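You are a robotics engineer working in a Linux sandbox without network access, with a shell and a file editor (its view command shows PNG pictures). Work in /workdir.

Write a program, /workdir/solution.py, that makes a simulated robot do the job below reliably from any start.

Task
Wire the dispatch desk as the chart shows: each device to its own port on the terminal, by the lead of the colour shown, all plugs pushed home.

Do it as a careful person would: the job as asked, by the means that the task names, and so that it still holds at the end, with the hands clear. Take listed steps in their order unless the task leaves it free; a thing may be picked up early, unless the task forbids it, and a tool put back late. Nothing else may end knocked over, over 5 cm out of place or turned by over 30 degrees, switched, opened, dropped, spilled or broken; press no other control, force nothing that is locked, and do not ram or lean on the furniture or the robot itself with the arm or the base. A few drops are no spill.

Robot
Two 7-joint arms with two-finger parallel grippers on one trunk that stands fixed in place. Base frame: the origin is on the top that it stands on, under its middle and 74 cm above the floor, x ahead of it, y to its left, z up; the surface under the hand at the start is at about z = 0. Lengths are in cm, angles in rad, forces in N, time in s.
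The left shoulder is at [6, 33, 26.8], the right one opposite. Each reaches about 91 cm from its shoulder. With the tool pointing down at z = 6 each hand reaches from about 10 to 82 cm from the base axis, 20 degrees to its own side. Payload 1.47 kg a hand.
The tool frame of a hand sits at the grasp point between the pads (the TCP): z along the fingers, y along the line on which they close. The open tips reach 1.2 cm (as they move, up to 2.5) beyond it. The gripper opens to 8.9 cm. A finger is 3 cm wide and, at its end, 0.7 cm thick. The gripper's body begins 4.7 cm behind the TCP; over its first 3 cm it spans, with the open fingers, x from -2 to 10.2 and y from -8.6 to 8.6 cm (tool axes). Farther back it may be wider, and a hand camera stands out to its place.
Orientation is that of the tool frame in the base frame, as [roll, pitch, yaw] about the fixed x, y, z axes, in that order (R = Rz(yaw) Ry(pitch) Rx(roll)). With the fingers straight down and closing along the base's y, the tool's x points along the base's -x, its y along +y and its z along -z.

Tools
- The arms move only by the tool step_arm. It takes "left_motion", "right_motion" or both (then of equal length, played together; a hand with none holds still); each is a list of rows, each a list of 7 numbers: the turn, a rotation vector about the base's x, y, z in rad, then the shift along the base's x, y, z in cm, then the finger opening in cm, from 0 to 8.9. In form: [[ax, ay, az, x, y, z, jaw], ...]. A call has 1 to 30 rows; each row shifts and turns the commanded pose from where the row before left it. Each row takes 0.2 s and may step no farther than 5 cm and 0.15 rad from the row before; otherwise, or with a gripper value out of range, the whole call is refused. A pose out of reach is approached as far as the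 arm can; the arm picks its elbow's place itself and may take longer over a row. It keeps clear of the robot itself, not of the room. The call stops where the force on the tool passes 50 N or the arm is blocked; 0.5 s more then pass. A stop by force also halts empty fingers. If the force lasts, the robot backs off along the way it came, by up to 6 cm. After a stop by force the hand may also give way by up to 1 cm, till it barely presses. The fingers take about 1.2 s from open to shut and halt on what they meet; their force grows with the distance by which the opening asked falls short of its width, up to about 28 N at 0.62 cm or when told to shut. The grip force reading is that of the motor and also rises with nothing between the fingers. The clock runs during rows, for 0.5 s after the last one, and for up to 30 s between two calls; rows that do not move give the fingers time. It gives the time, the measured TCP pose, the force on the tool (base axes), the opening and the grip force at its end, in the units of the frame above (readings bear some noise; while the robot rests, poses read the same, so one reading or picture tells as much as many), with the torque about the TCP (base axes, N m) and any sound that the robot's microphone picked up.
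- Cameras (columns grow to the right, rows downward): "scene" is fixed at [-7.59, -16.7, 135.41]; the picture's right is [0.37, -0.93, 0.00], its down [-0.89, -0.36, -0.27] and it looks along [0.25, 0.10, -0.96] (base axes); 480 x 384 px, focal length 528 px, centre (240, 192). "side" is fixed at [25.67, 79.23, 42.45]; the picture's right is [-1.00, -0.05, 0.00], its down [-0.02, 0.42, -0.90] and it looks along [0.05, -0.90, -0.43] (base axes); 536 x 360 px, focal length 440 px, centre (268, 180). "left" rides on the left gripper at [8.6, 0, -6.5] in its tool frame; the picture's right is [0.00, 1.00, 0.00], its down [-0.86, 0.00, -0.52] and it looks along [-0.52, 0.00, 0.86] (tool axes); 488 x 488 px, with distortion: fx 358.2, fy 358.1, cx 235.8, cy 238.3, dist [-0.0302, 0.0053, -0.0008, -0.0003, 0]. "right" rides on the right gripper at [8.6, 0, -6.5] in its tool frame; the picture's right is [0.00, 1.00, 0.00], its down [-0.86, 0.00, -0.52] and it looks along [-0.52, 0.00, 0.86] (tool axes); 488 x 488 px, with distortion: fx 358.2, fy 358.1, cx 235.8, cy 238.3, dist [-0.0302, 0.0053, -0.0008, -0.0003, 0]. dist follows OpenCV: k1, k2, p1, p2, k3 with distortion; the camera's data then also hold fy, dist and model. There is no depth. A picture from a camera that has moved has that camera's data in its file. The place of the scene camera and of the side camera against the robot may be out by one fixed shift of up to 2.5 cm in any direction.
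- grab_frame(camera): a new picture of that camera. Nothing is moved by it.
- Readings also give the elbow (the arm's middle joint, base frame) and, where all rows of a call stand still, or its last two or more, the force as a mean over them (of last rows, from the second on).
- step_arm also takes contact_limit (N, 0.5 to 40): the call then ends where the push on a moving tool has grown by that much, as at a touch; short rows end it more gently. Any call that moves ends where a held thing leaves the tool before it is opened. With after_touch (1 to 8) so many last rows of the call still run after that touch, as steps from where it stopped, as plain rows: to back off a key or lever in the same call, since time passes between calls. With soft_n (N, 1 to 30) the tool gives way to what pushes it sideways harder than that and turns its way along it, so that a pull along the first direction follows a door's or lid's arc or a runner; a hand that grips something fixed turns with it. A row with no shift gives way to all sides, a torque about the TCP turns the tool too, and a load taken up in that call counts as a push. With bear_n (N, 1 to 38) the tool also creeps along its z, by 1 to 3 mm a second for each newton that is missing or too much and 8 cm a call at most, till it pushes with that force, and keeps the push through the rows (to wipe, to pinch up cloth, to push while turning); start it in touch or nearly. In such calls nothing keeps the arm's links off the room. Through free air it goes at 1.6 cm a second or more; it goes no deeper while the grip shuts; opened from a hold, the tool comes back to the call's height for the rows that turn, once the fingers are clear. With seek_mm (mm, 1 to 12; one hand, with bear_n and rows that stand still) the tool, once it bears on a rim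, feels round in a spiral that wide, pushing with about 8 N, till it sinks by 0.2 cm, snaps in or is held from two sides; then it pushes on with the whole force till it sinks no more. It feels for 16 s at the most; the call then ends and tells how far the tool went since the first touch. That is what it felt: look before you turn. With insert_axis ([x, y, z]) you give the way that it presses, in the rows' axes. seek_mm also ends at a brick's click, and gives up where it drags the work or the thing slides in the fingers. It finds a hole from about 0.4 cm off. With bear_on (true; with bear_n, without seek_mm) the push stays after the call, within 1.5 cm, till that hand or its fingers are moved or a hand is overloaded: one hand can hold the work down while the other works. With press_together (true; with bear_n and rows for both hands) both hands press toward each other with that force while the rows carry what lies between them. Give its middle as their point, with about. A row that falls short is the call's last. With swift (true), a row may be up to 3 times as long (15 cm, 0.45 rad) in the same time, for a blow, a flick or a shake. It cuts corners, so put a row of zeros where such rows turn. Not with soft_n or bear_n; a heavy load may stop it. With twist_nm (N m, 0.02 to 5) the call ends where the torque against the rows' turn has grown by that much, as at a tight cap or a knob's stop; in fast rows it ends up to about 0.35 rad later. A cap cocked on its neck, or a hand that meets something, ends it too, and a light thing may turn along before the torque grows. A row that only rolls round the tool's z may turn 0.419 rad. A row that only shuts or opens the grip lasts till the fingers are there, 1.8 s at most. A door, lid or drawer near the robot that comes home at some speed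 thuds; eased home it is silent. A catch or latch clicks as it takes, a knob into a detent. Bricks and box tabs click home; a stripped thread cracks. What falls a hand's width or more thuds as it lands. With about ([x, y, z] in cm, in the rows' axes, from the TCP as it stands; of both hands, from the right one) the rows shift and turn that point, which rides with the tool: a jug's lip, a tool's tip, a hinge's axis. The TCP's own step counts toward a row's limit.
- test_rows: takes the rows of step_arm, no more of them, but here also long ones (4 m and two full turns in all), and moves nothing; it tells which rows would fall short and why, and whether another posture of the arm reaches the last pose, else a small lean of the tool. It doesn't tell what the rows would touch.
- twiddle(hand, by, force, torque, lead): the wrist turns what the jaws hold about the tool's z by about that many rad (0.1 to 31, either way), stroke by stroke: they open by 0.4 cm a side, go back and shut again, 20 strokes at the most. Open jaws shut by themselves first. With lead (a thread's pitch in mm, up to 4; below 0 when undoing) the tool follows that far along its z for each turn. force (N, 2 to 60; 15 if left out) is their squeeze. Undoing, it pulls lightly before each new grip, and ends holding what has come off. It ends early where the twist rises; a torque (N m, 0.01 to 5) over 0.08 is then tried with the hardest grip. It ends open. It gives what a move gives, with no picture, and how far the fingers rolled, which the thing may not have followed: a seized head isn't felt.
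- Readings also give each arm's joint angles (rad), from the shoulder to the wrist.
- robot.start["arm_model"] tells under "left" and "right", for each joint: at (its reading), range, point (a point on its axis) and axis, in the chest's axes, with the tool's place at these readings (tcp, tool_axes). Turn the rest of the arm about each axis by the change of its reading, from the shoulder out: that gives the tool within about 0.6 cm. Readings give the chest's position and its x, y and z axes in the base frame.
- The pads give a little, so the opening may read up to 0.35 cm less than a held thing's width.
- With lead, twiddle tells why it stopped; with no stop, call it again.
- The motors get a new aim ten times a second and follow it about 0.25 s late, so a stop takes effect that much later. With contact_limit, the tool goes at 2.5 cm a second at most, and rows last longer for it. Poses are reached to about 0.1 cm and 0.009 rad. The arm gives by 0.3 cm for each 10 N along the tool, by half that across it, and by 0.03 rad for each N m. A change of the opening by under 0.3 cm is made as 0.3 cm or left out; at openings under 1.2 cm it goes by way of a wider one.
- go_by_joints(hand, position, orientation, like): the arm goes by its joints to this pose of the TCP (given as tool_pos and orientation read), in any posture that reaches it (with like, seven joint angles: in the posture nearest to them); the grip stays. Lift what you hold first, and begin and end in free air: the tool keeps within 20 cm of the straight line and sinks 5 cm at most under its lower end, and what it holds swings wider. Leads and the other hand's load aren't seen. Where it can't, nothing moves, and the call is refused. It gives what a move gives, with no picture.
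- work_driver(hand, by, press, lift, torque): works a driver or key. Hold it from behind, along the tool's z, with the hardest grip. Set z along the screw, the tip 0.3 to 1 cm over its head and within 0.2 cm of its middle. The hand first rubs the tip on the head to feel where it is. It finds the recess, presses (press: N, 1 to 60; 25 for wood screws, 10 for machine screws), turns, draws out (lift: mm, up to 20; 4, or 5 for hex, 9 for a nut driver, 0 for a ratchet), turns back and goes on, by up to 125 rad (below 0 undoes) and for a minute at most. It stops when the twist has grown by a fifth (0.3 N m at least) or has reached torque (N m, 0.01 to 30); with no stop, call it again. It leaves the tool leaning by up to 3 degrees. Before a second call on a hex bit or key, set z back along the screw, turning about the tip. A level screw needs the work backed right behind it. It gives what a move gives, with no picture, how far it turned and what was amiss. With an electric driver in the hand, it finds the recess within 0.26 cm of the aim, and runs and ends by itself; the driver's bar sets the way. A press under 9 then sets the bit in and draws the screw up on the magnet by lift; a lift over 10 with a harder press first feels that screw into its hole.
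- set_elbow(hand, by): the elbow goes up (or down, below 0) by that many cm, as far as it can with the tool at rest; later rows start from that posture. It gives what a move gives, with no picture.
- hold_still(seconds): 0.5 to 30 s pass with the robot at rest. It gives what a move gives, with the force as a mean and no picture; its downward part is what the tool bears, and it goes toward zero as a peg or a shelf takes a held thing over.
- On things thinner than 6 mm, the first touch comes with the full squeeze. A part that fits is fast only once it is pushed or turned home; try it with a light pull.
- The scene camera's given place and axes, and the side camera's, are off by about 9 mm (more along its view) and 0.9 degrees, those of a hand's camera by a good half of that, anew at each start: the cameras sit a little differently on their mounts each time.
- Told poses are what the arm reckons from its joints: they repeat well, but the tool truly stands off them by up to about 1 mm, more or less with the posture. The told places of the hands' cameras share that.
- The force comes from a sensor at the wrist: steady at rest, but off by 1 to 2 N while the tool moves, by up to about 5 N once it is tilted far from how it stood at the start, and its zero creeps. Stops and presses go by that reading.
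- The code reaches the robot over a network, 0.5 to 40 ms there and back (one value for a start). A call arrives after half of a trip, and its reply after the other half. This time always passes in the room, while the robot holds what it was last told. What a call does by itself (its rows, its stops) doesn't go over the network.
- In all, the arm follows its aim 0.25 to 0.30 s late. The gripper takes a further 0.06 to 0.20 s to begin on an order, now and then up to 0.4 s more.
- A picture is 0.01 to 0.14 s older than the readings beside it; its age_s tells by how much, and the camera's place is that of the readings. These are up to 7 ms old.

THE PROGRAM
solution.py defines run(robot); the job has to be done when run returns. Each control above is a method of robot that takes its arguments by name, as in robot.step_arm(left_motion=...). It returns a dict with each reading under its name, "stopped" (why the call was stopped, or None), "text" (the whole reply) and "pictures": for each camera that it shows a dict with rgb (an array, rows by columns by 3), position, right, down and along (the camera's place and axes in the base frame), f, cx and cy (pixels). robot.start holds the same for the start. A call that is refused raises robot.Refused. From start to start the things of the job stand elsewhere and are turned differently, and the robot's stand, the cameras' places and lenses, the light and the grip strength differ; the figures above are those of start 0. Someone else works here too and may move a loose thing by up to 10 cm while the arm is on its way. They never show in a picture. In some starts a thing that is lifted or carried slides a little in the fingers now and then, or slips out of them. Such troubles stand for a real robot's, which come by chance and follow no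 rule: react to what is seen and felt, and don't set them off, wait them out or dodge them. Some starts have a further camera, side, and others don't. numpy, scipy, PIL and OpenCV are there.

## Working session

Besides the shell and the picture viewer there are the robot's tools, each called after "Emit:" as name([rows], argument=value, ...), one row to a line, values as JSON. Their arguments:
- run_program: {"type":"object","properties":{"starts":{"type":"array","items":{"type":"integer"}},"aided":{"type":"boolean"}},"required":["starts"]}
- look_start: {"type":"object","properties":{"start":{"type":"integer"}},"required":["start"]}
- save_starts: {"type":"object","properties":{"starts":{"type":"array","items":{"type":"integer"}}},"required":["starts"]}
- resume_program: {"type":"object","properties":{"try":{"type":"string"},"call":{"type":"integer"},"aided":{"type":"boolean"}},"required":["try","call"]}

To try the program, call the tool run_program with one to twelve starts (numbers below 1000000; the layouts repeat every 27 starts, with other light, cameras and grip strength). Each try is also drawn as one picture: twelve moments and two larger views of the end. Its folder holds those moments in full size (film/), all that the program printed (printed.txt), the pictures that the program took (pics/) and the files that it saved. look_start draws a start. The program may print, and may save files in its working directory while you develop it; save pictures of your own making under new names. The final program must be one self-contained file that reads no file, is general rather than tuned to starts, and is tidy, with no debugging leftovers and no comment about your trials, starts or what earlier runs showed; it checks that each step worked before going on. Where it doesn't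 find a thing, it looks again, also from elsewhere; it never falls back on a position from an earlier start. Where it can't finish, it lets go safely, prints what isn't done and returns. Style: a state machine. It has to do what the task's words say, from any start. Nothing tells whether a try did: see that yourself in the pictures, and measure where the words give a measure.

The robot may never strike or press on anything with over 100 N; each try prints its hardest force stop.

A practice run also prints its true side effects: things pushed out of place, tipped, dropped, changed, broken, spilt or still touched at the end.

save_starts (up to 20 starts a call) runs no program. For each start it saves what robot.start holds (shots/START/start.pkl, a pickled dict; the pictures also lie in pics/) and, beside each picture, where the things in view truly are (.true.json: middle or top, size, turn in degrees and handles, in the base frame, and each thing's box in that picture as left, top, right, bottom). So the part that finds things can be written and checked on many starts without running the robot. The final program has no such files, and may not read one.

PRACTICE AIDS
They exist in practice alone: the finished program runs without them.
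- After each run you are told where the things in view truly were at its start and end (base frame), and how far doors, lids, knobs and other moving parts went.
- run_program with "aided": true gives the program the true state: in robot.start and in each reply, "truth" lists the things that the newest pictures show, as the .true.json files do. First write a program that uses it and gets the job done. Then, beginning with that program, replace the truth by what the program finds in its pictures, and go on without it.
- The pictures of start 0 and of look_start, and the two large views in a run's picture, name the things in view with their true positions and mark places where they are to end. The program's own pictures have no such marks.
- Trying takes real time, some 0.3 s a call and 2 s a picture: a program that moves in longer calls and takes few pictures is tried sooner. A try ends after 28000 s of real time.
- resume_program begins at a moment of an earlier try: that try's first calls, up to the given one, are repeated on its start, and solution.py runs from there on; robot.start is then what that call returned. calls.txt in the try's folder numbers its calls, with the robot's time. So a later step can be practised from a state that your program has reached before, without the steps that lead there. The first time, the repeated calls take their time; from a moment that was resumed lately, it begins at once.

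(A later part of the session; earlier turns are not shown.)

```bash
cd /workdir; cat src/e_leads.py
```

```text
# ------------------------------------------------------------------------------ colours, chart

HUES = {"red": (2, 20), "yellow": (47, 20), "green": (135, 38), "blue": (220, 30)}
TINTS = {"red": (1, -0.6, -0.4), "yellow": (0.4, 0.6, -1), "green": (-0.6, 1, -0.4),
         "blue": (-0.8, -0.2, 1), "white": (0.2, 0.3, 0.5)}


def balanced(view):
    """The picture with the colour cast of its mostly grey background taken out."""
    rgb = view.rgb.astype(np.float32)
    lit = rgb[::4, ::4][rgb[::4, ::4].min(2) > 55] if rgb.min(2).max() > 55 else rgb.reshape(-1, 3) + 1
    cast = np.median(lit / lit.mean(1, keepdims=True), 0)
    return rgb / cast


def colour_maps(view):
    """For each colour of lead, how much each pixel looks like it, from 0 to 1."""
    rgb = cv2.GaussianBlur(balanced(view), (0, 0), 0.6)
    hue = cv2.cvtColor(rgb, cv2.COLOR_RGB2HSV)[..., 0]
    saturation = (rgb.max(2) - rgb.min(2)) / (rgb.max(2) + 25)
    vivid = np.clip((saturation - 0.16) / 0.2, 0, 1)
    maps = {colour: vivid * (np.abs((hue - middle + 180) % 360 - 180) < width)
            for colour, (middle, width) in HUES.items()}
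    pale = rgb.min(2)
    desk = cv2.medianBlur(np.clip(rgb.mean(2), 0, 255).astype(np.uint8), 61).astype(np.float32)
    maps["white"] = np.clip((pale / (desk + 1) - 1.06) / 0.16, 0, 1) * (1 - vivid)
    return maps


def read_chart(view, face_x):
    """The chart's coloured lines, in the order of their devices and in the order of their ports."""
    rows, cols = np.mgrid[:view.rgb.shape[0], :view.rgb.shape[1]]
    spots = view.onto_plane(np.stack([cols, rows], -1), 0, face_x + 22)
    maps = colour_maps(view)
    on_chart = (view.clear_of_fingers(0.0) > 0) & (spots[..., 2] > 3)
    tops, feet = {}, {}
    for colour in HUES:
        labels, count = ndimage.label((maps[colour] > 0.6) & on_chart)
        sizes = np.bincount(labels.ravel(), minlength=count + 1)
        sizes[0] = 0
        line = spots[sizes[labels] >= max(40, 0.15 * sizes.max())]
        if len(line) == 0 or np.ptp(line[:, 2]) < 4:
            return None
        tops[colour] = np.median(line[line[:, 2] > line[:, 2].max() - 0.8], 0)
        feet[colour] = np.median(line[line[:, 2] < line[:, 2].min() + 0.8], 0)
    for ends in (tops, feet):
        if np.ptp([end[2] for end in ends.values()]) > 2.0:
            return None
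    return [sorted(HUES, key=lambda colour: -ends[colour][1]) for ends in (tops, feet)]


def assign_colours(ports, devices, chart):
    """Give each socket its lead's colour; the round ones take the chart's one white line."""
    for sockets, order in zip((devices, ports), chart):
        others = [socket for socket in sockets if socket.kind != "round"]
        if len(others) != len(order):
            return False
        for socket in sockets:
            socket.colour = "white"
        for socket, colour in zip(others, order):
            socket.colour = colour
    kinds = {port.colour: port.kind for port in ports}
    return all(device.kind == kinds[device.colour] for device in devices)


# -------------------------------------------------------------------------------------- plugs

@dataclass
class Plug:
    """The body of a plug; the columns of axes point along its nose, to its left and up."""
    centre: np.ndarray
    axes: np.ndarray
    quality: float = 0.0
    socket: Socket = None

    @property
    def heading(self):
        return np.arctan2(self.axes[1, 0], self.axes[0, 0])

    def changed(self, change):
        """The plug shifted and turned by a change given in its own axes."""
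        return Plug(self.centre + self.axes @ change[:3],
                    self.axes @ Rotation.from_rotvec(change[3:]).as_matrix())


def seated_plug(socket):
    return Plug(socket.place - [BODY_HALF[0], 0, 0], np.eye(3), 1.0, socket)


def body_outline(plug, view):
    """Points on the outline of a plug's body in its own axes, and their normals in the picture."""
    eye = (view.place - plug.centre) @ plug.axes
    inner = BODY_HALF - BODY_ROUNDING
    points, normals = [], []
    for along in range(3):
        first, second = (along + 1) % 3, (along + 2) % 3
        for signs in ((1, 1), (1, -1), (-1, 1), (-1, -1)):
            corner, out = np.zeros(3), np.zeros(3)
            corner[[first, second]] = signs * inner[[first, second]]
            facing = signs * (eye - corner)[[first, second]]
            if facing[0] * facing[1] >= 0:
                continue
            out[[first, second]] = signs * np.abs(facing[::-1]) / np.linalg.norm(facing)
            shares = np.linspace(-0.9, 0.9, int(10 * inner[along]) + 2)
            line = corner + BODY_ROUNDING * out + np.outer(shares * inner[along], np.eye(3)[along])
            if along == 1 and corner[0] < 0:
                line = line[np.abs(line[:, 1]) > 0.33]
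            uv = view.project(plug.centre + line @ plug.axes.T)
            run = (uv[-1] - uv[0]) / max(np.linalg.norm(uv[-1] - uv[0]), 1e-6)
            normal = np.array([-run[1], run[0]])
            normal *= np.sign(normal @ (uv[0] - view.project(plug.centre)))
            points.append(line)
            normals.append(np.tile(normal, (len(line), 1)))
    return np.vstack(points), np.vstack(normals)


def fit_plug(views, colour, guess, spread):
    """Fit a plug's body to its outline in the views.

    spread says how far the guess may be out: along, across, up, roll, pitch, yaw.
    """
    spread = np.array(spread, float)
    tints = [cv2.GaussianBlur(balanced(view) @ np.float32(TINTS[colour]), (0, 0), 0.7) for view in views]
    masks = [view.clear_of_fingers(-0.03) for view in views]
    scales = [view.focal[0] / np.linalg.norm(view.place - guess.centre) for view in views]
    trials = np.random.default_rng(0).uniform(-2, 2, (2500, 6)) * spread
    turns = Rotation.from_rotvec(trials[:, 3:]).as_matrix()
    score = np.zeros(len(trials))
    for view, tint, scale in zip(views, tints, scales):
        points, normals = (part[::2] for part in body_outline(guess, view))
        uv = view.project(guess.centre + (trials[:, None, :3] + points @ turns.transpose(0, 2, 1)) @ guess.axes.T)
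        drop = sample(tint, uv - 0.22 * scale * normals, 0) - sample(tint, uv + 0.22 * scale * normals, 0)
        score += np.tanh(drop / 50).mean(1)
    change = trials[np.argmax(score / len(views) - 0.01 * np.sum((trials / spread) ** 2, 1))]
    for reach in (0.35, 0.25, 0.15):
        plug, seen = guess.changed(change), []
        for view, tint, mask, scale in zip(views, tints, masks, scales):
            points, normals = body_outline(plug, view)
            uv = view.project(plug.centre + points @ plug.axes.T)
            spots = np.arange(-1, 1.01, 0.5 / max(reach * scale, 2)) * max(reach * scale, 2)
            profile = sample(tint, uv[:, None] + spots[:, None] * normals[:, None])
            offsets, peaks = edge_offsets(-np.gradient(profile, axis=1), spots)
            shown = sample(mask, uv, 0) > 0
            seen.append((points, uv + offsets[:, None] * normals, normals, shown, shown & (peaks > 1.2)))

        def misfit(params):
            body = guess.changed(params)
            gaps = np.concatenate([np.sum((view.project(body.centre + points @ body.axes.T) - found) * normals, 1)[good]
                                   / max(0.2 * reach * scale, 0.6)
                                   for view, scale, (points, found, normals, _, good) in zip(views, scales, seen)])
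            return np.r_[np.sign(gaps) * np.sqrt(np.log1p(gaps ** 2)), params / spread]

        fit = least_squares(misfit, change, x_scale=spread, max_nfev=20)
        change = fit.x
    plug = guess.changed(change)
    plug.quality = np.sum(np.abs(fit.fun[:-6]) < 1.0) / max(sum(entry[3].sum() for entry in seen), 20)
    return plug


def fit_lying_plug(view, colour, guess):
    """Fit a plug on the desk, where it lies flat unless its cable holds it up on an edge."""
    flat = fit_plug([view], colour, guess, (0.35, 0.35, 0.1, 0.02, 0.06, 0.08))
    if flat.quality > 0.5:
        return flat
    rolled = [fit_plug([view], colour, guess.changed(np.array([0, 0, 0.25, roll, 0, 0])), (0.35, 0.35, 0.1, 0.15, 0.1, 0.12))
              for roll in (0.6, -0.6)]
    return max([flat, *(plug for plug in rolled if plug.quality > 0.55)], key=lambda plug: plug.quality)


def fit_gripped_plug(view, colour, guess):
    """Fit a plug that sits between the fingers, where it can only slide and tilt.

    In the hand's shade a white plug is as grey as what lies behind it, so it is fitted to the
    three edges that run across it, whichever side of them is brighter.
    """
    if colour != "white":
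        return fit_plug([view], colour, guess, (0.3, 0.02, 0.25, 0.01, 0.08, 0.02))
    shade = np.log(cv2.GaussianBlur(view.rgb.astype(np.float32), (0, 0), 0.7) + 10)
    coarse, fine = np.linspace(-3, 3, 19), np.linspace(-3, 3, 49)
    trials = np.stack(np.meshgrid(coarse, 0, fine, 0, coarse, 0), -1).reshape(-1, 6)
    changes = trials * [0.3, 0, 0.25, 0, 0.09, 0]
    turns = Rotation.from_rotvec(changes[:, 3:]).as_matrix()
    contrasts = []
    for along, up in ((1.39, 0.78), (-1.44, 0.74), (-1.43, -0.75)):
        edge = np.array([(along, sign * aside, up) for sign in (1, -1) for aside in (0.43, 0.5, 0.58, 0.65)])
        uv = view.project(guess.centre + (changes[:, None, :3] + edge @ turns.transpose(0, 2, 1)) @ guess.axes.T)
        step = np.linalg.norm([np.mean(sample(channel, uv + [0, 1.5]) - sample(channel, uv - [0, 1.5]), 1)
                               for channel in cv2.split(shade)], axis=0)
        contrasts.append(step / (step + 0.08))
    best = np.argmax(np.sum(contrasts, 0) - 0.15 * np.log1p(trials ** 2 / 2).sum(1))
    plug = guess.changed(changes[best] - [0, 0, 0.08, 0, 0, 0])
    plug.quality = np.mean(contrasts, 0)[best]
    return plug


# -------------------------------------------------------------------------------------- leads

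@dataclass(eq=False)
class Lead:
    """A lead as seen: the plugs for its left and right socket, the way between them, and what lies on it."""
    colour: str
    plugs: list
    path: np.ndarray
    under: set = field(default_factory=set)

    @property
    def loose_ends(self):
        return [end for end in (0, 1) if self.plugs[end].socket is None]

    @property
    def seated_ends(self):
        return [end for end in (0, 1) if self.plugs[end].socket is not None]

    @property
    def length(self):
        return np.linalg.norm(np.diff(self.path, axis=0), axis=1).sum()

    @cached_property
    def nodes(self):
        return resampled(self.path[:, :2], count=NODES)

    @cached_property
    def solid(self):
        """Points all along the cable and round the plugs' bodies."""
        rim = np.array([(along, aside, 0.6) for along in np.linspace(-1.3, 2.3, 7) for aside in (-0.6, 0.6)])
        return np.vstack([self.path, *(plug.centre + rim @ plug.axes.T for plug in self.plugs)])


def cable_offset(view, colour, spot):
    """The sideways shift that brings a spot (x, y, heading) onto the cable, or None if none is near."""
    across = np.arange(-1.0, 1.01, 0.1)
    points = (np.r_[spot[:2], 0.3] + np.linspace(-1.2, 1.2, 9)[:, None, None] * unit(spot[2])
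              + across[:, None] * unit(spot[2] + np.pi / 2))
    shown = sample(colour_maps(view)[colour], view.project(points))
    if np.mean(shown.max(1) > 0.4) < 0.7:
        return None
    return np.average(across, weights=shown.sum(0)) * unit(spot[2] + np.pi / 2)


class DeskMap:
    """The desk top from above, pieced together from views, as one map for each colour."""

    CELL = 0.1

    def __init__(self, views, row):
        self.views = views
        self.origin = np.array([-8.0, row.middle - 75.0])
        self.grid = np.stack(np.meshgrid(np.arange(580), np.arange(1500), indexing="ij"), -1) * self.CELL + self.origin
        self.maps = [colour_maps(view) for view in views]
        self.masks = [self.desk_mask(view, row) for view in views]
        self.cables, self.source = self.layer(CABLE_RADIUS)
        self.bodies, _ = self.layer(1.3)

    @staticmethod
    def desk_mask(view, row):
        """Where the view shows the desk rather than the fingers, the devices or the robot's feet."""
        mask = view.clear_of_fingers()
        ring = np.array([unit(angle) for angle in np.linspace(0, 2 * np.pi, 16)])
        solids = [np.stack(np.meshgrid([row.face_x - 0.15, row.face_x + 25], row.span, [0, 12]), -1).reshape(-1, 3)]
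        for foot, radius in FEET:
            solids.append(np.vstack([np.r_[foot, z] + (radius + 0.4) * ring for z in range(0, 33, 4)]))
        for corners in solids:
            corners = corners[(corners - view.place) @ view.axes[2] > 3]
            if len(corners) > 2:
                local = (corners - view.place) @ view.axes.T
                uv = local[:, :2] / local[:, 2:] * view.focal * 0.99 + view.centre
                cv2.fillConvexPoly(mask, cv2.convexHull(uv.astype(np.int32)), 0)
        return mask

    def layer(self, height):
        """The colour maps on a level plane, each spot taken from the view nearest to it."""
        layers = {colour: np.zeros(self.grid.shape[:2], np.float32) for colour in COLOURS}
        source, nearest = np.full(self.grid.shape[:2], -1), np.full(self.grid.shape[:2], np.inf)
        for index, (view, maps, mask) in enumerate(zip(self.views, self.maps, self.masks)):
            strip = np.s_[:, slice(*np.searchsorted(self.grid[0, :, 1], view.place[1] + np.array([-32, 32])))]
            points = np.concatenate([self.grid[strip], np.full(self.grid[strip].shape[:2] + (1,), height)], 2)
            if points.size == 0:
                continue
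            uv = view.project(points).astype(np.float32)
            distance = np.linalg.norm(points - view.place, axis=2)
            better = (cv2.remap(mask, uv, None, cv2.INTER_NEAREST) > 0) & (distance < nearest[strip])
            nearest[strip][better], source[strip][better] = distance[better], index
            for colour in COLOURS:
                layers[colour][strip][better] = cv2.remap(maps[colour], uv, None, cv2.INTER_LINEAR)[better]
        return layers, source

    def at(self, layer, points, order=1):
        return sample(layer, ((points[..., :2] - self.origin) / self.CELL)[..., ::-1], order)

    def loose_plugs(self, colour, seated):
        """Blobs of a plug's size and colour, the best first, fitted but not yet pointed."""
        layer = self.bodies[colour]
        blur = cv2.GaussianBlur(layer, (0, 0), 0.7 / self.CELL)
        body = np.stack(np.meshgrid(np.linspace(-1.4, 1.4, 15), np.linspace(-0.7, 0.7, 8)), -1).reshape(-1, 2)
        shifts = np.stack(np.meshgrid(*[np.linspace(-0.8, 0.8, 9)] * 2), -1).reshape(-1, 2)
        headings = np.radians(np.arange(0, 180, 10))
        turned = np.array([body @ spin("z", heading)[:2, :2].T for heading in headings])
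        beside = np.array([(body[:15] * [1, 0] + [0, side]) @ spin("z", heading)[:2, :2].T
                           for heading in headings for side in (1.5, -1.5)]).reshape(len(headings), -1, 2)
        blobs = []
        for spot in self.grid[(blur > 0.36) & (blur == cv2.dilate(blur, np.ones((25, 25))))]:
            centres = (spot + shifts)[:, None, None]
            score = self.at(layer, centres + turned).mean(2) - 0.5 * self.at(layer, centres + beside).mean(2)
            shift, turn = np.unravel_index(score.argmax(), score.shape)
            centre = np.r_[spot + shifts[shift], BODY_HALF[2]]
            if score.max() > 0.45 and all(np.linalg.norm((centre - plug.centre)[:2]) > 3.5 for plug in seated):
                blobs.append((score.max(), Plug(centre, spin("z", headings[turn]))))
        plugs = []
        for score, guess in sorted(blobs, key=lambda blob: -blob[0])[:4]:
            plug = fit_plug(self.views_of(guess.centre), colour, guess, (0.2, 0.2, 0.12, 0.02, 0.06, 0.08))
            plug.quality = (plug.quality + score) / 2
            if plug.quality > 0.45 and all(np.linalg.norm(plug.centre - other.centre) > 1.4 for other in plugs):
                plugs.append(plug)
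        return sorted(plugs, key=lambda plug: -plug.quality)

    def views_of(self, point):
        """The two nearest views that show a point."""
        def rank(view):
            return np.linalg.norm(view.place - point) + 100 * (sample(view.clear_of_fingers(0.4), view.project(point[None]), 0)[0] == 0)
        return sorted(self.views, key=rank)[:2]

    def heights(self, points, seated):
        """How high a cable runs at the points, given its seated plugs."""
        heights = np.full(points.shape[:-1], CABLE_RADIUS)
        for plug in seated:
            distance = np.linalg.norm(points - plug.centre[:2] + [BOOT_END, 0], axis=-1)
            heights = np.maximum(heights, plug.centre[2] * np.exp(-(distance / SAG_LENGTH) ** 2))
        return heights

    def shown(self, colour, points):
        """How much points in space look like a colour, each in the view that is nearest to it."""
        sources, values = self.at(self.source, points, 0), np.zeros(len(points))
        for index, view in enumerate(self.views):
            values[sources == index] = sample(self.maps[index][colour], view.project(points[sources == index]))
        return values

    def trace(self, colour, seated, start, end=None):
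        """The cable's way from start to end or as far as it shows, and the share of it that shows."""
        own = cv2.resize(self.cables[colour], None, fx=0.5, fy=0.5, interpolation=cv2.INTER_AREA)
        grid = self.grid[::2, ::2] + self.CELL / 2
        heights = self.heights(grid, seated)
        aloft = heights > CABLE_RADIUS
        own[aloft] = self.shown(colour, np.c_[grid[aloft], heights[aloft]])
        hidden = np.max([*self.cables.values(), self.source < 0], 0)[::2, ::2]
        cost = 1 / (0.03 + 0.12 * hidden + own)
        index = np.arange(cost.size).reshape(cost.shape)
        links = [(index[:-1], index[1:], 1.0), (index[:, :-1], index[:, 1:], 1.0),
                 (index[:-1, :-1], index[1:, 1:], 1.414), (index[:-1, 1:], index[1:, :-1], 1.414)]
        heads, tails = (np.concatenate([link[side].ravel() for link in links]) for side in (0, 1))
        lengths = np.concatenate([np.full(link[0].size, link[2]) for link in links])
        graph = sparse.csr_matrix((lengths * (cost.flat[heads] + cost.flat[tails]), (heads, tails)), (cost.size,) * 2)

        def cell(point):
            return np.ravel_multi_index(((point[:2] - self.origin) / (2 * self.CELL)).astype(int), cost.shape, "clip")

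        first = cell(start)
        costs, before = dijkstra(graph, False, first, return_predecessors=True)
        before[first] = first
        steps, ancestor = (index.ravel() != first) * 1, before
        for _ in range(10):
            steps, ancestor = steps + steps[ancestor], ancestor[ancestor]
        nodes = [np.argmax(steps * (own.ravel() > 0.5) * (costs < 6 * steps)) if end is None else cell(end)]
        while nodes[-1] != first:
            nodes.append(before[nodes[-1]])
        path = ndimage.gaussian_filter1d(grid.reshape(-1, 2)[nodes[::-1]], 2.5, axis=0, mode="nearest")
        return resampled(path, 0.2), np.mean(own.flat[nodes] > 0.3)

    def find_lead(self, colour, sockets):
        """The lead that belongs in the two sockets, or None. A plug that is hidden is guessed, with quality 0."""
        seated = [seated_plug(socket) for socket in sockets if socket.filled]
        plugs = seated + (self.loose_plugs(colour, seated) if len(seated) < 2 else [])
        ends = [plug.centre - BOOT_END * plug.axes[:, 0] * (plug.socket is not None) for plug in plugs]
        for other in [*range(1, len(plugs)), None] if plugs else []:
            path, shown = self.trace(colour, seated, ends[0], None if other is None else ends[other])
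            if shown > 0.6 and len(path) > 80:
                break
        else:
            return None
        if other is None:
            heading = np.arctan2(*(path[-1] - path[-12])[::-1])
            plugs = [plugs[0], Plug(np.r_[path[-1], BODY_HALF[2]], spin("z", heading))]
        else:
            plugs = [plugs[0], plugs[other]]
        path = np.c_[path, self.heights(path, seated)]
        if plugs[0].socket is sockets[1] or (not seated and plugs[0].centre[1] < plugs[1].centre[1]):
            plugs, path = plugs[::-1], path[::-1]
        under = {other for other in COLOURS if other != colour and np.any(
            (self.shown(colour, path) < 0.3) & (self.shown(other, path) > 0.6))}
        for plug, way in zip(plugs, (path, path[::-1])):
            if not plug.socket:
                way[:, 2] = np.maximum(way[:, 2], plug.centre[2] * np.exp(-(0.2 * np.arange(len(way)) / 7) ** 2))
                if (way[18] - plug.centre)[:2] @ plug.axes[:2, 0] > 0:
                    plug.axes = plug.axes * [-1, -1, 1]
        first, last = (10 if plug.socket else 20 for plug in plugs)
        boots = [plug.centre - BOOT_END * plug.axes[:, 0] for plug in plugs]
        path = np.vstack([plugs[0].centre, boots[0], path[first:-last], boots[1], plugs[1].centre])
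        return Lead(colour, plugs, resampled(path, 0.25), under)


def resampled(path, spacing=None, count=None):
    """A path with evenly spaced points: about spacing apart, or so many."""
    run = np.r_[0, np.cumsum(np.linalg.norm(np.diff(path, axis=0), axis=1))]
    marks = np.linspace(0, run[-1], count or max(2, int(round(run[-1] / spacing)) + 1))
    return np.stack([np.interp(marks, run, column) for column in path.T], 1)
```

```bash
cd /workdir; cat src/b_view.py src/d_sockets.py; cat dev/x_log.py dev/x_run.py dev/mk_resume.py dev/build.py
```

```text
# ------------------------------------------------------------------------------------ cameras

class View:
    """A picture of a hand camera. seat is the camera's told place on the tool, mount how it truly sits."""

    def __init__(self, picture, seat, mount, opening):
        self.rgb = np.asarray(picture["rgb"])
        self.opening = opening
        self.focal = np.array([picture["f"], picture.get("fy", picture["f"])], float)
        self.centre = np.array([picture["cx"], picture["cy"]], float)
        self.dist = np.array(picture.get("dist", np.zeros(5)), float)
        told = np.array([picture["right"], picture["down"], picture["along"]], float)
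        self.tool_axes = Rotation.from_matrix(told.T @ CAMERA_AXES).as_matrix()
        self.tool_place = np.array(picture["position"], float) - self.tool_axes @ seat
        self.set_mount(mount)

    def set_mount(self, mount):
        """mount: shift and rotation vector of the camera against its nominal pose, in its own axes."""
        self.place = self.from_tool(CAMERA_PLACE + mount[:3] @ CAMERA_AXES)
        self.axes = Rotation.from_rotvec(mount[3:6]).as_matrix().T @ CAMERA_AXES @ self.tool_axes.T

    def from_tool(self, points):
        return self.tool_place + points @ self.tool_axes.T

    def project(self, points):
        local = (points - self.place) @ self.axes.T
        depth = np.maximum(local[..., 2], 1e-3)
        x, y = np.clip(local[..., 0] / depth, -1.5, 1.5), np.clip(local[..., 1] / depth, -1.5, 1.5)
        k1, k2, p1, p2, k3 = self.dist
        r2 = x * x + y * y
        gain = 1 + r2 * (k1 + r2 * (k2 + r2 * k3))
        bent = np.stack([x * gain + 2 * p1 * x * y + p2 * (r2 + 2 * x * x),
                         y * gain + 2 * p2 * x * y + p1 * (r2 + 2 * y * y)], -1)
        return bent * self.focal + self.centre

    def rays(self, uv):
        matrix = np.array([[self.focal[0], 0, self.centre[0]], [0, self.focal[1], self.centre[1]], [0, 0, 1]])
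        flat = cv2.undistortPoints(np.asarray(uv, float).reshape(-1, 1, 2), matrix, self.dist)[:, 0]
        return (np.c_[flat, np.ones(len(flat))] @ self.axes).reshape(np.shape(uv)[:-1] + (3,))

    def onto_plane(self, uv, axis, level):
        rays = self.rays(uv)
        return self.place + rays * ((level - self.place[axis]) / rays[..., axis])[..., None]

    def warp(self, image, points):
        uv = self.project(points).astype(np.float32)
        return cv2.remap(image, uv[..., 0], uv[..., 1], cv2.INTER_LINEAR)

    def clear_of_fingers(self, margin=0.15):
        """Mask of the pixels that the hand's own fingers don't cover."""
        mask = np.ones(self.rgb.shape[:2], np.uint8)
        blocks = (((-1.6, 1.6), (0.0, 0.72), (-4.0, 0.0)), ((-0.8, 0.8), (0.7, 1.45), (-4.0, -0.8)),
                  ((-1.7, 1.7), (0.4, 2.1), (-5.2, -3.5)), ((-1.7, 1.7), (1.0, 4.5), (-7.5, -5.0)))
        for sign in (1, -1):
            for spans in blocks:
                grown = [(low - margin, high + margin) for low, high in spans]
                corners = np.stack(np.meshgrid(*grown), -1).reshape(-1, 3)
                corners = (corners + [0, self.opening / 2, tip_reach(self.opening)]) * [1, sign, 1]
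                outline = cv2.convexHull(self.project(self.from_tool(corners)).astype(np.int32))
                cv2.fillConvexPoly(mask, outline, 0)
        mask[:2], mask[-2:], mask[:, :2], mask[:, -2:] = 0, 0, 0, 0
        return mask


def edge_offsets(strength, spots):
    """Where each row of strength peaks, to a fraction of the spacing of spots, and how high."""
    rows = np.arange(len(strength))
    best = np.clip(strength.argmax(1), 1, len(spots) - 2)
    before, peak, after = (strength[rows, best + k] for k in (-1, 0, 1))
    shift = np.clip(0.5 * (before - after) / np.minimum(before - 2 * peak + after, -1e-9), -1, 1)
    inner = (peak >= before) & (peak >= after)
    return spots[best] + shift * (spots[1] - spots[0]), peak * inner


# Outline edges of one finger, from the middle of its pad's tip: ends and outward direction.
FINGER_EDGES = (((1.498, 0.30, 0.018), (1.498, 0.58, 0.018), (0, 0, 1)),
                ((-1.1, 0.0, 0.026), (1.0, 0.0, 0.026), (0, -1, 1)),
                ((-1.469, 0.007, -3.2), (-1.469, 0.007, -0.35), (0, -1, 0)),
                ((1.588, 0.689, -1.1), (1.588, 0.689, -0.35), (0, 1, 0)))


def finger_outline(view, opening):
    """Points on the fingers' outline in the picture, with their outward normals."""
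    points, along, outward = [], [], []
    for sign in (1, -1):
        mirror = np.array([1, sign, 1])
        for start, end, normal in FINGER_EDGES:
            count = max(6, int(np.linalg.norm(np.subtract(end, start)) / 0.15))
            points.append((np.linspace(start, end, count) + [0, opening / 2, tip_reach(opening)]) * mirror)
            along.append(np.tile(np.subtract(end, start) * mirror, (count, 1)))
            outward.append(np.tile(normal * mirror, (count, 1)))
    points, along, outward = np.vstack(points), np.vstack(along), np.vstack(outward)
    uv = view.project(view.from_tool(points))
    tangent = view.project(view.from_tool(points + 0.01 * along)) - uv
    normals = np.c_[-tangent[:, 1], tangent[:, 0]] / np.linalg.norm(tangent, axis=1, keepdims=True)
    normals *= np.sign(np.sum(normals * (view.project(view.from_tool(points + 0.01 * outward)) - uv), 1))[:, None]
    return points, uv, normals


def calibrate_mount(views):
    """Find how a hand's camera sits on its mount from the outline of the hand's black fingers."""
    greys = [view.rgb.astype(np.float32).mean(2) for view in views]
    steps = np.arange(-1.8, 1.81, 0.12)
    shifts = np.stack(np.meshgrid(steps, steps, steps), -1).reshape(-1, 3)
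    score = np.zeros(len(shifts))
    for view, grey in zip(views, greys):
        view.set_mount(np.zeros(6))
        points, _, normals = finger_outline(view, view.opening)
        shade = np.log(cv2.GaussianBlur(grey, (0, 0), 2.0) + 10)
        uv = view.project(view.from_tool(points[::3])[None] - (shifts @ view.axes)[:, None])
        contrast = sample(shade, uv + 4 * normals[::3], 0) - sample(shade, uv - 4 * normals[::3], 0)
        score += np.clip(contrast, -0.3, 0.6).mean(1)
    guess = np.r_[shifts[score.argmax()], np.zeros(3 + len(views))]
    smooth = [cv2.GaussianBlur(grey, (0, 0), 0.8) for grey in greys]

    def outlines(params):
        for view, slack in zip(views, params[6:]):
            view.set_mount(params[:6])
            yield finger_outline(view, view.opening + slack)[1:]

    for reach in (7, 4, 2.5):
        spots = np.arange(-reach, reach + 0.01, 0.5)
        seen = []
        for grey, (uv, normals) in zip(smooth, outlines(guess)):
            profile = sample(grey, uv[:, None] + spots[:, None] * normals[:, None], 3)
            offsets, peaks = edge_offsets(np.gradient(profile, axis=1), spots)
            good = (peaks > 3) & (uv.min(1) > reach) & (uv.max(1) < len(grey) - reach)
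            seen.append((uv + offsets[:, None] * normals, normals, good))

        def misfit(params):
            gaps = np.concatenate([np.sum((uv - found) * normals, 1)[good]
                                   for (uv, _), (found, normals, good) in zip(outlines(params), seen)])
            robust = np.sign(gaps) * np.sqrt(np.log1p((gaps / (0.12 * reach)) ** 2))
            return np.r_[robust / 2, params[:3] / 0.6, params[3:6] / 0.005, params[6:] / 0.03]

        fit = least_squares(misfit, guess, x_scale=np.r_[[0.1] * 3, [0.005] * 3, [0.03] * len(views)])
        guess = fit.x
    for view in views:
        view.set_mount(guess[:6])
    total = sum(len(good) for _, _, good in seen)
    return guess[:6], np.sum(np.abs(fit.fun[:-len(guess)]) < 0.5) / total



# ------------------------------------------------------------------------------------ sockets

@dataclass(eq=False)
class Socket:
    place: np.ndarray
    kind: str
    colour: str = ""
    filled: bool = False
    snapped: bool = False
    presses: int = 0
    misses: int = 0          # how often its plug would not go in since it was last turned over
    turns: tuple = (1, -1)   # the ways in which its plug may be rolled next


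@dataclass
class Row:
    """The row of devices, known by its sockets from left to right."""
    sockets: list

    @property
    def face_x(self):
        return np.median([socket.place[0] for socket in self.sockets])

    @property
    def span(self):
        return self.sockets[-1].place[1] - 6.0, self.sockets[0].place[1] + 7.0

    @property
    def middle(self):
        return np.mean(self.span)

    def overhang(self, points):
        """How far points lie outside the part of the desk on which a lead is safe from the edges."""
        return np.max([self.span[0] - 7 - points[..., 1], points[..., 1] - self.span[1] - 10, 8 - points[..., 0]], 0)

    def of(self, colour):
        return [socket for socket in self.sockets if socket.colour == colour]


def opening_outline(grey, centre, reach):
    """The middle and the size, in pixels, of the dark opening round a point of a picture."""
    spots, band, size = np.arange(0, reach, 0.5), np.linspace(-0.14, 0.14, 7) * reach, np.zeros(2)
    for axis, (out, across) in enumerate((np.eye(2), np.eye(2)[::-1])):
        uv = centre + np.array([spots, -spots])[:, None, :, None] * out + band[:, None, None] * across
        slopes = ndimage.gaussian_filter1d(sample(grey, uv).mean(1), 2.5, order=1, mode="nearest")
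        edges, _ = edge_offsets(slopes, spots)
        centre, size[axis] = centre + out * (edges[0] - edges[1]) / 2, edges.sum()
    return centre, size


def socket_sightings(view, face_x, middle_y, half_span):
    """Dark openings of a socket's size on the devices' fronts, as (point, kind, contrast)."""
    cell = 0.04
    ys, zs = np.arange(middle_y - half_span, middle_y + half_span, cell), np.arange(1.0, 6.5, cell)
    grid = np.stack(np.broadcast_arrays(face_x, ys[None], zs[:, None]), -1)
    grey = view.warp(view.rgb.astype(np.float32).mean(2), grid)
    shade = np.log(grey + 15)
    scores = []
    for kind, (width, height) in SOCKET_SIZE.items():
        inner = 0.6 if kind == "round" else 0.8
        size = [int(inner * side / cell) // 2 * 2 + 1 for side in (width, height)]
        inside = cv2.blur(shade, size)
        spread = np.sqrt(np.maximum(cv2.blur(shade ** 2, size) - inside ** 2, 0))
        beside, above = cv2.blur(shade, (5, size[1])), cv2.blur(shade, (size[0], 5))
        across, up = int((width / 2 + 0.22) / cell), int((height / 2 + 0.22) / cell)
        around = np.min([np.roll(beside, across, 1), np.roll(beside, -across, 1),
                         np.roll(above, up, 0), np.roll(above, -up, 0)], 0)
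        scores.append(around - inside - spread)
    usable = cv2.erode(view.warp(view.clear_of_fingers(), grid), np.ones((37, 49)), borderValue=0)
    best = np.max(scores, 0) * usable
    found = []
    for row, col in np.argwhere((best > 0.12) & (best == ndimage.maximum_filter(best, (25, 45)))):
        centre, size = opening_outline(grey, np.array([col, row], float), 0.95 / cell)
        kind = min(SOCKET_SIZE, key=lambda name: np.linalg.norm(size * cell - SOCKET_SIZE[name]))
        point = np.array([face_x, ys[0] + centre[0] * cell, zs[0] + centre[1] * cell])
        found.append((point, kind, best[row, col]))
    return found


def locate_sockets(views):
    """The sockets that the views show, from left to right, by stereo along the row of devices."""
    face_x = np.mean([view.onto_plane(view.centre, 2, 3.0)[0] for view in views])
    for search in (7.0, 1.0):
        seen = [(view.place, point, kind, contrast) for view in views
                for point, kind, contrast in socket_sightings(view, face_x, view.place[1], 14.0)]
        if len(seen) < 2:
            return []
        eyes, points, kinds, contrasts = (np.array(column) for column in zip(*seen))

        def on_face(x):
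            return eyes + (points - eyes) * ((x - eyes[:, :1]) / (points - eyes)[:, :1])

        def agreement(x):
            gaps = np.linalg.norm((on_face(x)[:, None] - on_face(x)[None]) * [0, 1, 0.5], axis=2)
            return np.sum(np.exp(-(gaps / 0.25) ** 2) * (kinds[:, None] == kinds[None]))

        face_x = max(face_x + np.arange(-search, search, 0.02), key=agreement)
    points = on_face(face_x)
    level = max(points[:, 2], key=lambda z: contrasts @ (np.abs(points[:, 2] - z) < 0.25))
    unused = np.abs(points[:, 2] - level) < 0.5
    sockets = []
    for index in np.argsort(-contrasts):
        if unused[index]:
            same = unused & (np.abs(points[:, 1] - points[index, 1]) < 1.0)
            unused &= ~same
            kind = max(SOCKET_SIZE, key=lambda name: contrasts[same & (kinds == name)].sum())
            sockets.append((contrasts[same].sum(), Socket(np.median(points[same], 0), kind)))
    strongest = sorted(sockets, key=lambda entry: -entry[0])[:2 * len(COLOURS)]
    return sorted((socket for _, socket in strongest), key=lambda socket: -socket.place[1])


def split_row(sockets):
    """The terminal's evenly spaced ports and the devices' sockets, or None if the row isn't whole."""
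    count = len(COLOURS)
    for first in range(len(sockets) - count + 1):
        ports = sockets[first:first + count]
        gaps = -np.diff([port.place[1] for port in ports])
        devices = sockets[:first] + sockets[first + count:]
        if np.all(np.abs(gaps - PORT_PITCH) < 0.5) and sorted(s.kind for s in ports) == sorted(s.kind for s in devices):
            return ports, devices
    return None


# ---- development logging
import pickle, time
LOG = open('log.txt', 'w', buffering=1)
np.set_printoptions(precision=2, suppress=True, linewidth=200)
def log(*a): print(*a, file=LOG)
class Spy:
    def __init__(s, robot):
        s._r = robot; s.start = robot.start; s.Refused = robot.Refused; s.n = 0; s.last = robot.start; s.tag = ''; s.calls = 0
        if 'left' not in s.start.get('pictures', {}) or 'right' not in s.start['pictures']:
            s.start = {**s.start, 'pictures': {h: robot.grab_frame(camera=h)['pictures'][h] for h in HANDS}}
    def grab_frame(s, camera):
        r = s._r.grab_frame(camera=camera); s.calls += 1
        pic = dict(r['pictures'][camera])
        name = f'p{s.n:03d}_{camera}{"_" + s.tag if s.tag else ""}'; s.n += 1
        rgb = pic.pop('rgb'); pic['png'] = cv2.imencode('.png', np.asarray(rgb)[..., ::-1])[1]
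        pickle.dump(dict(pic=pic, state={k: v for k, v in s.last.items() if k not in ('pictures', 'truth')}, truth=r.get('truth')), open(name + '.pkl', 'wb'))
        log('   pic', name)
        return r
    def test_rows(s, **kw):
        s.calls += 1
        s.tested = 'refused'; r = s._r.test_rows(**kw); s.tested = r['text']
        return r
    def __getattr__(s, name):
        f = getattr(s._r, name)
        def call(**kw):
            t = time.time(); l = s.last = f(**kw); s.calls += 1
            hands = [h for h in HANDS if h + '_motion' in kw or kw.get('hand') == h]
            opts = {k: v for k, v in kw.items() if 'motion' not in k}
            for h in hands:
                ax = Rotation.from_euler('xyz', l[h + '_orientation']).as_matrix()
                hd, rl, dp = Rotation.from_matrix(ax @ tool_axes(0.0).T).as_euler('ZXY', degrees=True)
                log(f"   #{s.calls} [{l['clock']}] {name if name != 'step_arm' else ''}{h[0]} {l[h+'_tool_pos']} h{hd:.1f} l{-dp:.1f} r{rl:.1f} F{l[h+'_ft_force']} w{l[h+'_gripper_width']} q{np.round(l[h+'_joint angles'],1).tolist()} {opts or ''} {l['stopped'] or ''} ({time.time()-t:.0f}s)")
            extra = [t for t in l['text'].split('\n') if t.strip() and not t.startswith(('clock', 'left_', 'right_', 'chest', 'left joints', 'right joints'))]
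            if extra: log('       ', extra)
            return l
        return call


import copy, traceback
def _wrap(name):
    f = getattr(Job, name)
    def g(self):
        spy = self.rig.robot; spy.tag = name; t = time.time()
        log(f'== {name}')
        out = f(self) if name != 'look' or time.time() - T0 < CAP else State.FINISH
        if name == 'survey':
            pickle.dump(dict(self.rig.mount), open('mounts.pkl', 'wb')); log('   sockets', [s.place.round(2).tolist() for s in self.row.sockets] if self.row else None)
        if name == 'look':
            log('   leads', [(l.colour, round(float(l.length), 1), l.loose_ends, l.under or '', [round(float(p.quality), 2) for p in l.plugs]) for l in self.leads])
        if name == 'plan' and out == State.APPROACH:
            m = self.move
            tag = f"{m.lead.colour[0]}{'I' if m.socket else 'T' if m.turn_for else 'p' if m.plug else 'c'}{m.hand[0].upper()}{abs(round(np.degrees(m.style.get('roll', 0)))) or ''}"
            log(f'   MOVE {self.rounds[State.PLAN]} {tag} cost {m.cost:.2f} way {(m.way * [1, 1, 57.3]).round(0).tolist()} style {({k: round(float(v), 2) for k, v in m.style.items()})} lift {m.lift:.1f} clock {spy.last["clock"]} real {time.time() - T0:.0f} call {spy.calls}')
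            SEQ.append(tag)
            plain = lambda l: dict(colour=l.colour, path=l.path, under=l.under, plugs=[(p.centre, p.axes, p.socket is not None) for p in l.plugs])
            pickle.dump(dict(sockets=[dict(vars(s)) for s in self.row.sockets], leads=[plain(l) for l in self.leads], pic=spy.n, tag=tag, colour=m.lead.colour, way=m.way, shape=m.shape, cost=m.cost), open(f'm{self.rounds[State.PLAN]:02d}.pkl', 'wb'))
        EXPECT = dict(approach=['grip'], grip=['carry'], carry=['aim', 'put_down', 'turn'], aim=['insert'], insert=['release'], check=['check', 'finish', 'look'], look=['plan'], plan=['approach'], survey=['chart'], chart=['look'], press=[])
        if name in EXPECT and out.value not in EXPECT[name]: SEQ.append(f'!{name}>{out.value}')
        elif name == 'insert' and not self.move.socket.snapped: SEQ.append('!nosnap')
        elif name == 'carry' and self.move.socket and out.value != 'aim': SEQ.append('!stop')
        return out
    setattr(Job, name, g)
CAP = 7500; SEQ = []; T0 = time.time()
for _s in State: _wrap(_s.value)
_fit = fit_plug
def fit_plug(views, colour, guess, spread):
    p = _fit(views, colour, guess, spread)
    if len(views) == 1:
        log('   fit', colour, 'q%.2f' % p.quality, p.centre, 'd', (p.centre - guess.centre) @ guess.axes, np.degrees(Rotation.from_matrix(guess.axes.T @ p.axes).as_rotvec()))
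    return p
_grip = fit_gripped_plug
def fit_gripped_plug(view, colour, guess):
    p = _grip(view, colour, guess)
    if colour == 'white':
        log('   fit', colour, 'q%.2f' % p.quality, p.centre, 'd', (p.centre - guess.centre) @ guess.axes, np.degrees(Rotation.from_matrix(guess.axes.T @ p.axes).as_rotvec()))
    return p
_reaches = Rig.reaches
def reaches(self, hand, path):
    ok = _reaches(self, hand, path)
    if not ok: log('   refused', hand, [(p * [1, 1, 1, 57.3, 57.3, 57.3]).round().astype(int).tolist() for p in path[-7:]], self.robot.tested[:300])
    return ok
Rig.reaches = reaches
def run(robot):
    spy = Spy(robot)
    try:
        Job(spy).run()
    except Exception:
        log(traceback.format_exc()); print(traceback.format_exc()[-400:])
    print(' '.join(SEQ), 'clock %.0f real %.0f' % (spy.last['clock'], time.time() - T0))
"""mk_resume.py RUN MOVE maxmoves 'python code using job': builds a solution.py that resumes before that move's plan"""
import sys,pickle,re,os,numpy as np
run='/workdir/runs/'+sys.argv[1]; k=int(sys.argv[2]); d=pickle.load(open(f'{run}/m{k:02d}.pkl','rb')); m=pickle.load(open(run+'/mounts.pkl','rb'))
call=int(re.search(rf'MOVE {k} .* call (\d+)',open(run+'/log.txt').read()).group(1))
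calls=[l.split() for l in open(run+'/calls.txt') if l[0].isdigit()]
call=max(int(c[0]) for c in calls if int(c[0])<=call and c[-1]=='grab_frame')
so=[{**{k:v for k,v in s.items() if k!='turn'},'place':s['place'].tolist(),'kind':str(s['kind']),'filled':bool(s['filled']),'snapped':bool(s['snapped']),'misses':int(s.get('misses',0))} for s in d['sockets']]
code=sys.argv[4] if len(sys.argv)>4 else 'pass'
open('/workdir/dev/x_res.py','w').write(f'''
PLAN_LIMIT = {int(sys.argv[3])+1}
def _resume(job):
    job.rig.mount = {{h: np.array(v) for h, v in { {h:m[h].tolist() for h in ('left','right')} }.items()}}
    pickle.dump(dict(job.rig.mount), open('mounts.pkl', 'wb'))
    job.row = Row([Socket(**{{**s, 'place': np.array(s['place'])}}) for s in {so}])
    exec({code!r}, {{**globals(), 'job': job}})
    state = State.LOOK
    while state:
        state = getattr(job, state.value)()
Job.run = _resume
''')
os.system('python3 /workdir/dev/build.py /workdir/dev/x_log.py /workdir/dev/x_run.py /workdir/dev/x_res.py'); print('resume at call',call)
"""build.py [extra files...]: concatenates src/*.py and the given dev files into solution.py"""
import sys, glob
files = sorted(glob.glob('/workdir/src/*.py')) + sys.argv[1:]
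open('/workdir/solution.py', 'w').write(''.join(open(f).read() for f in files))
```

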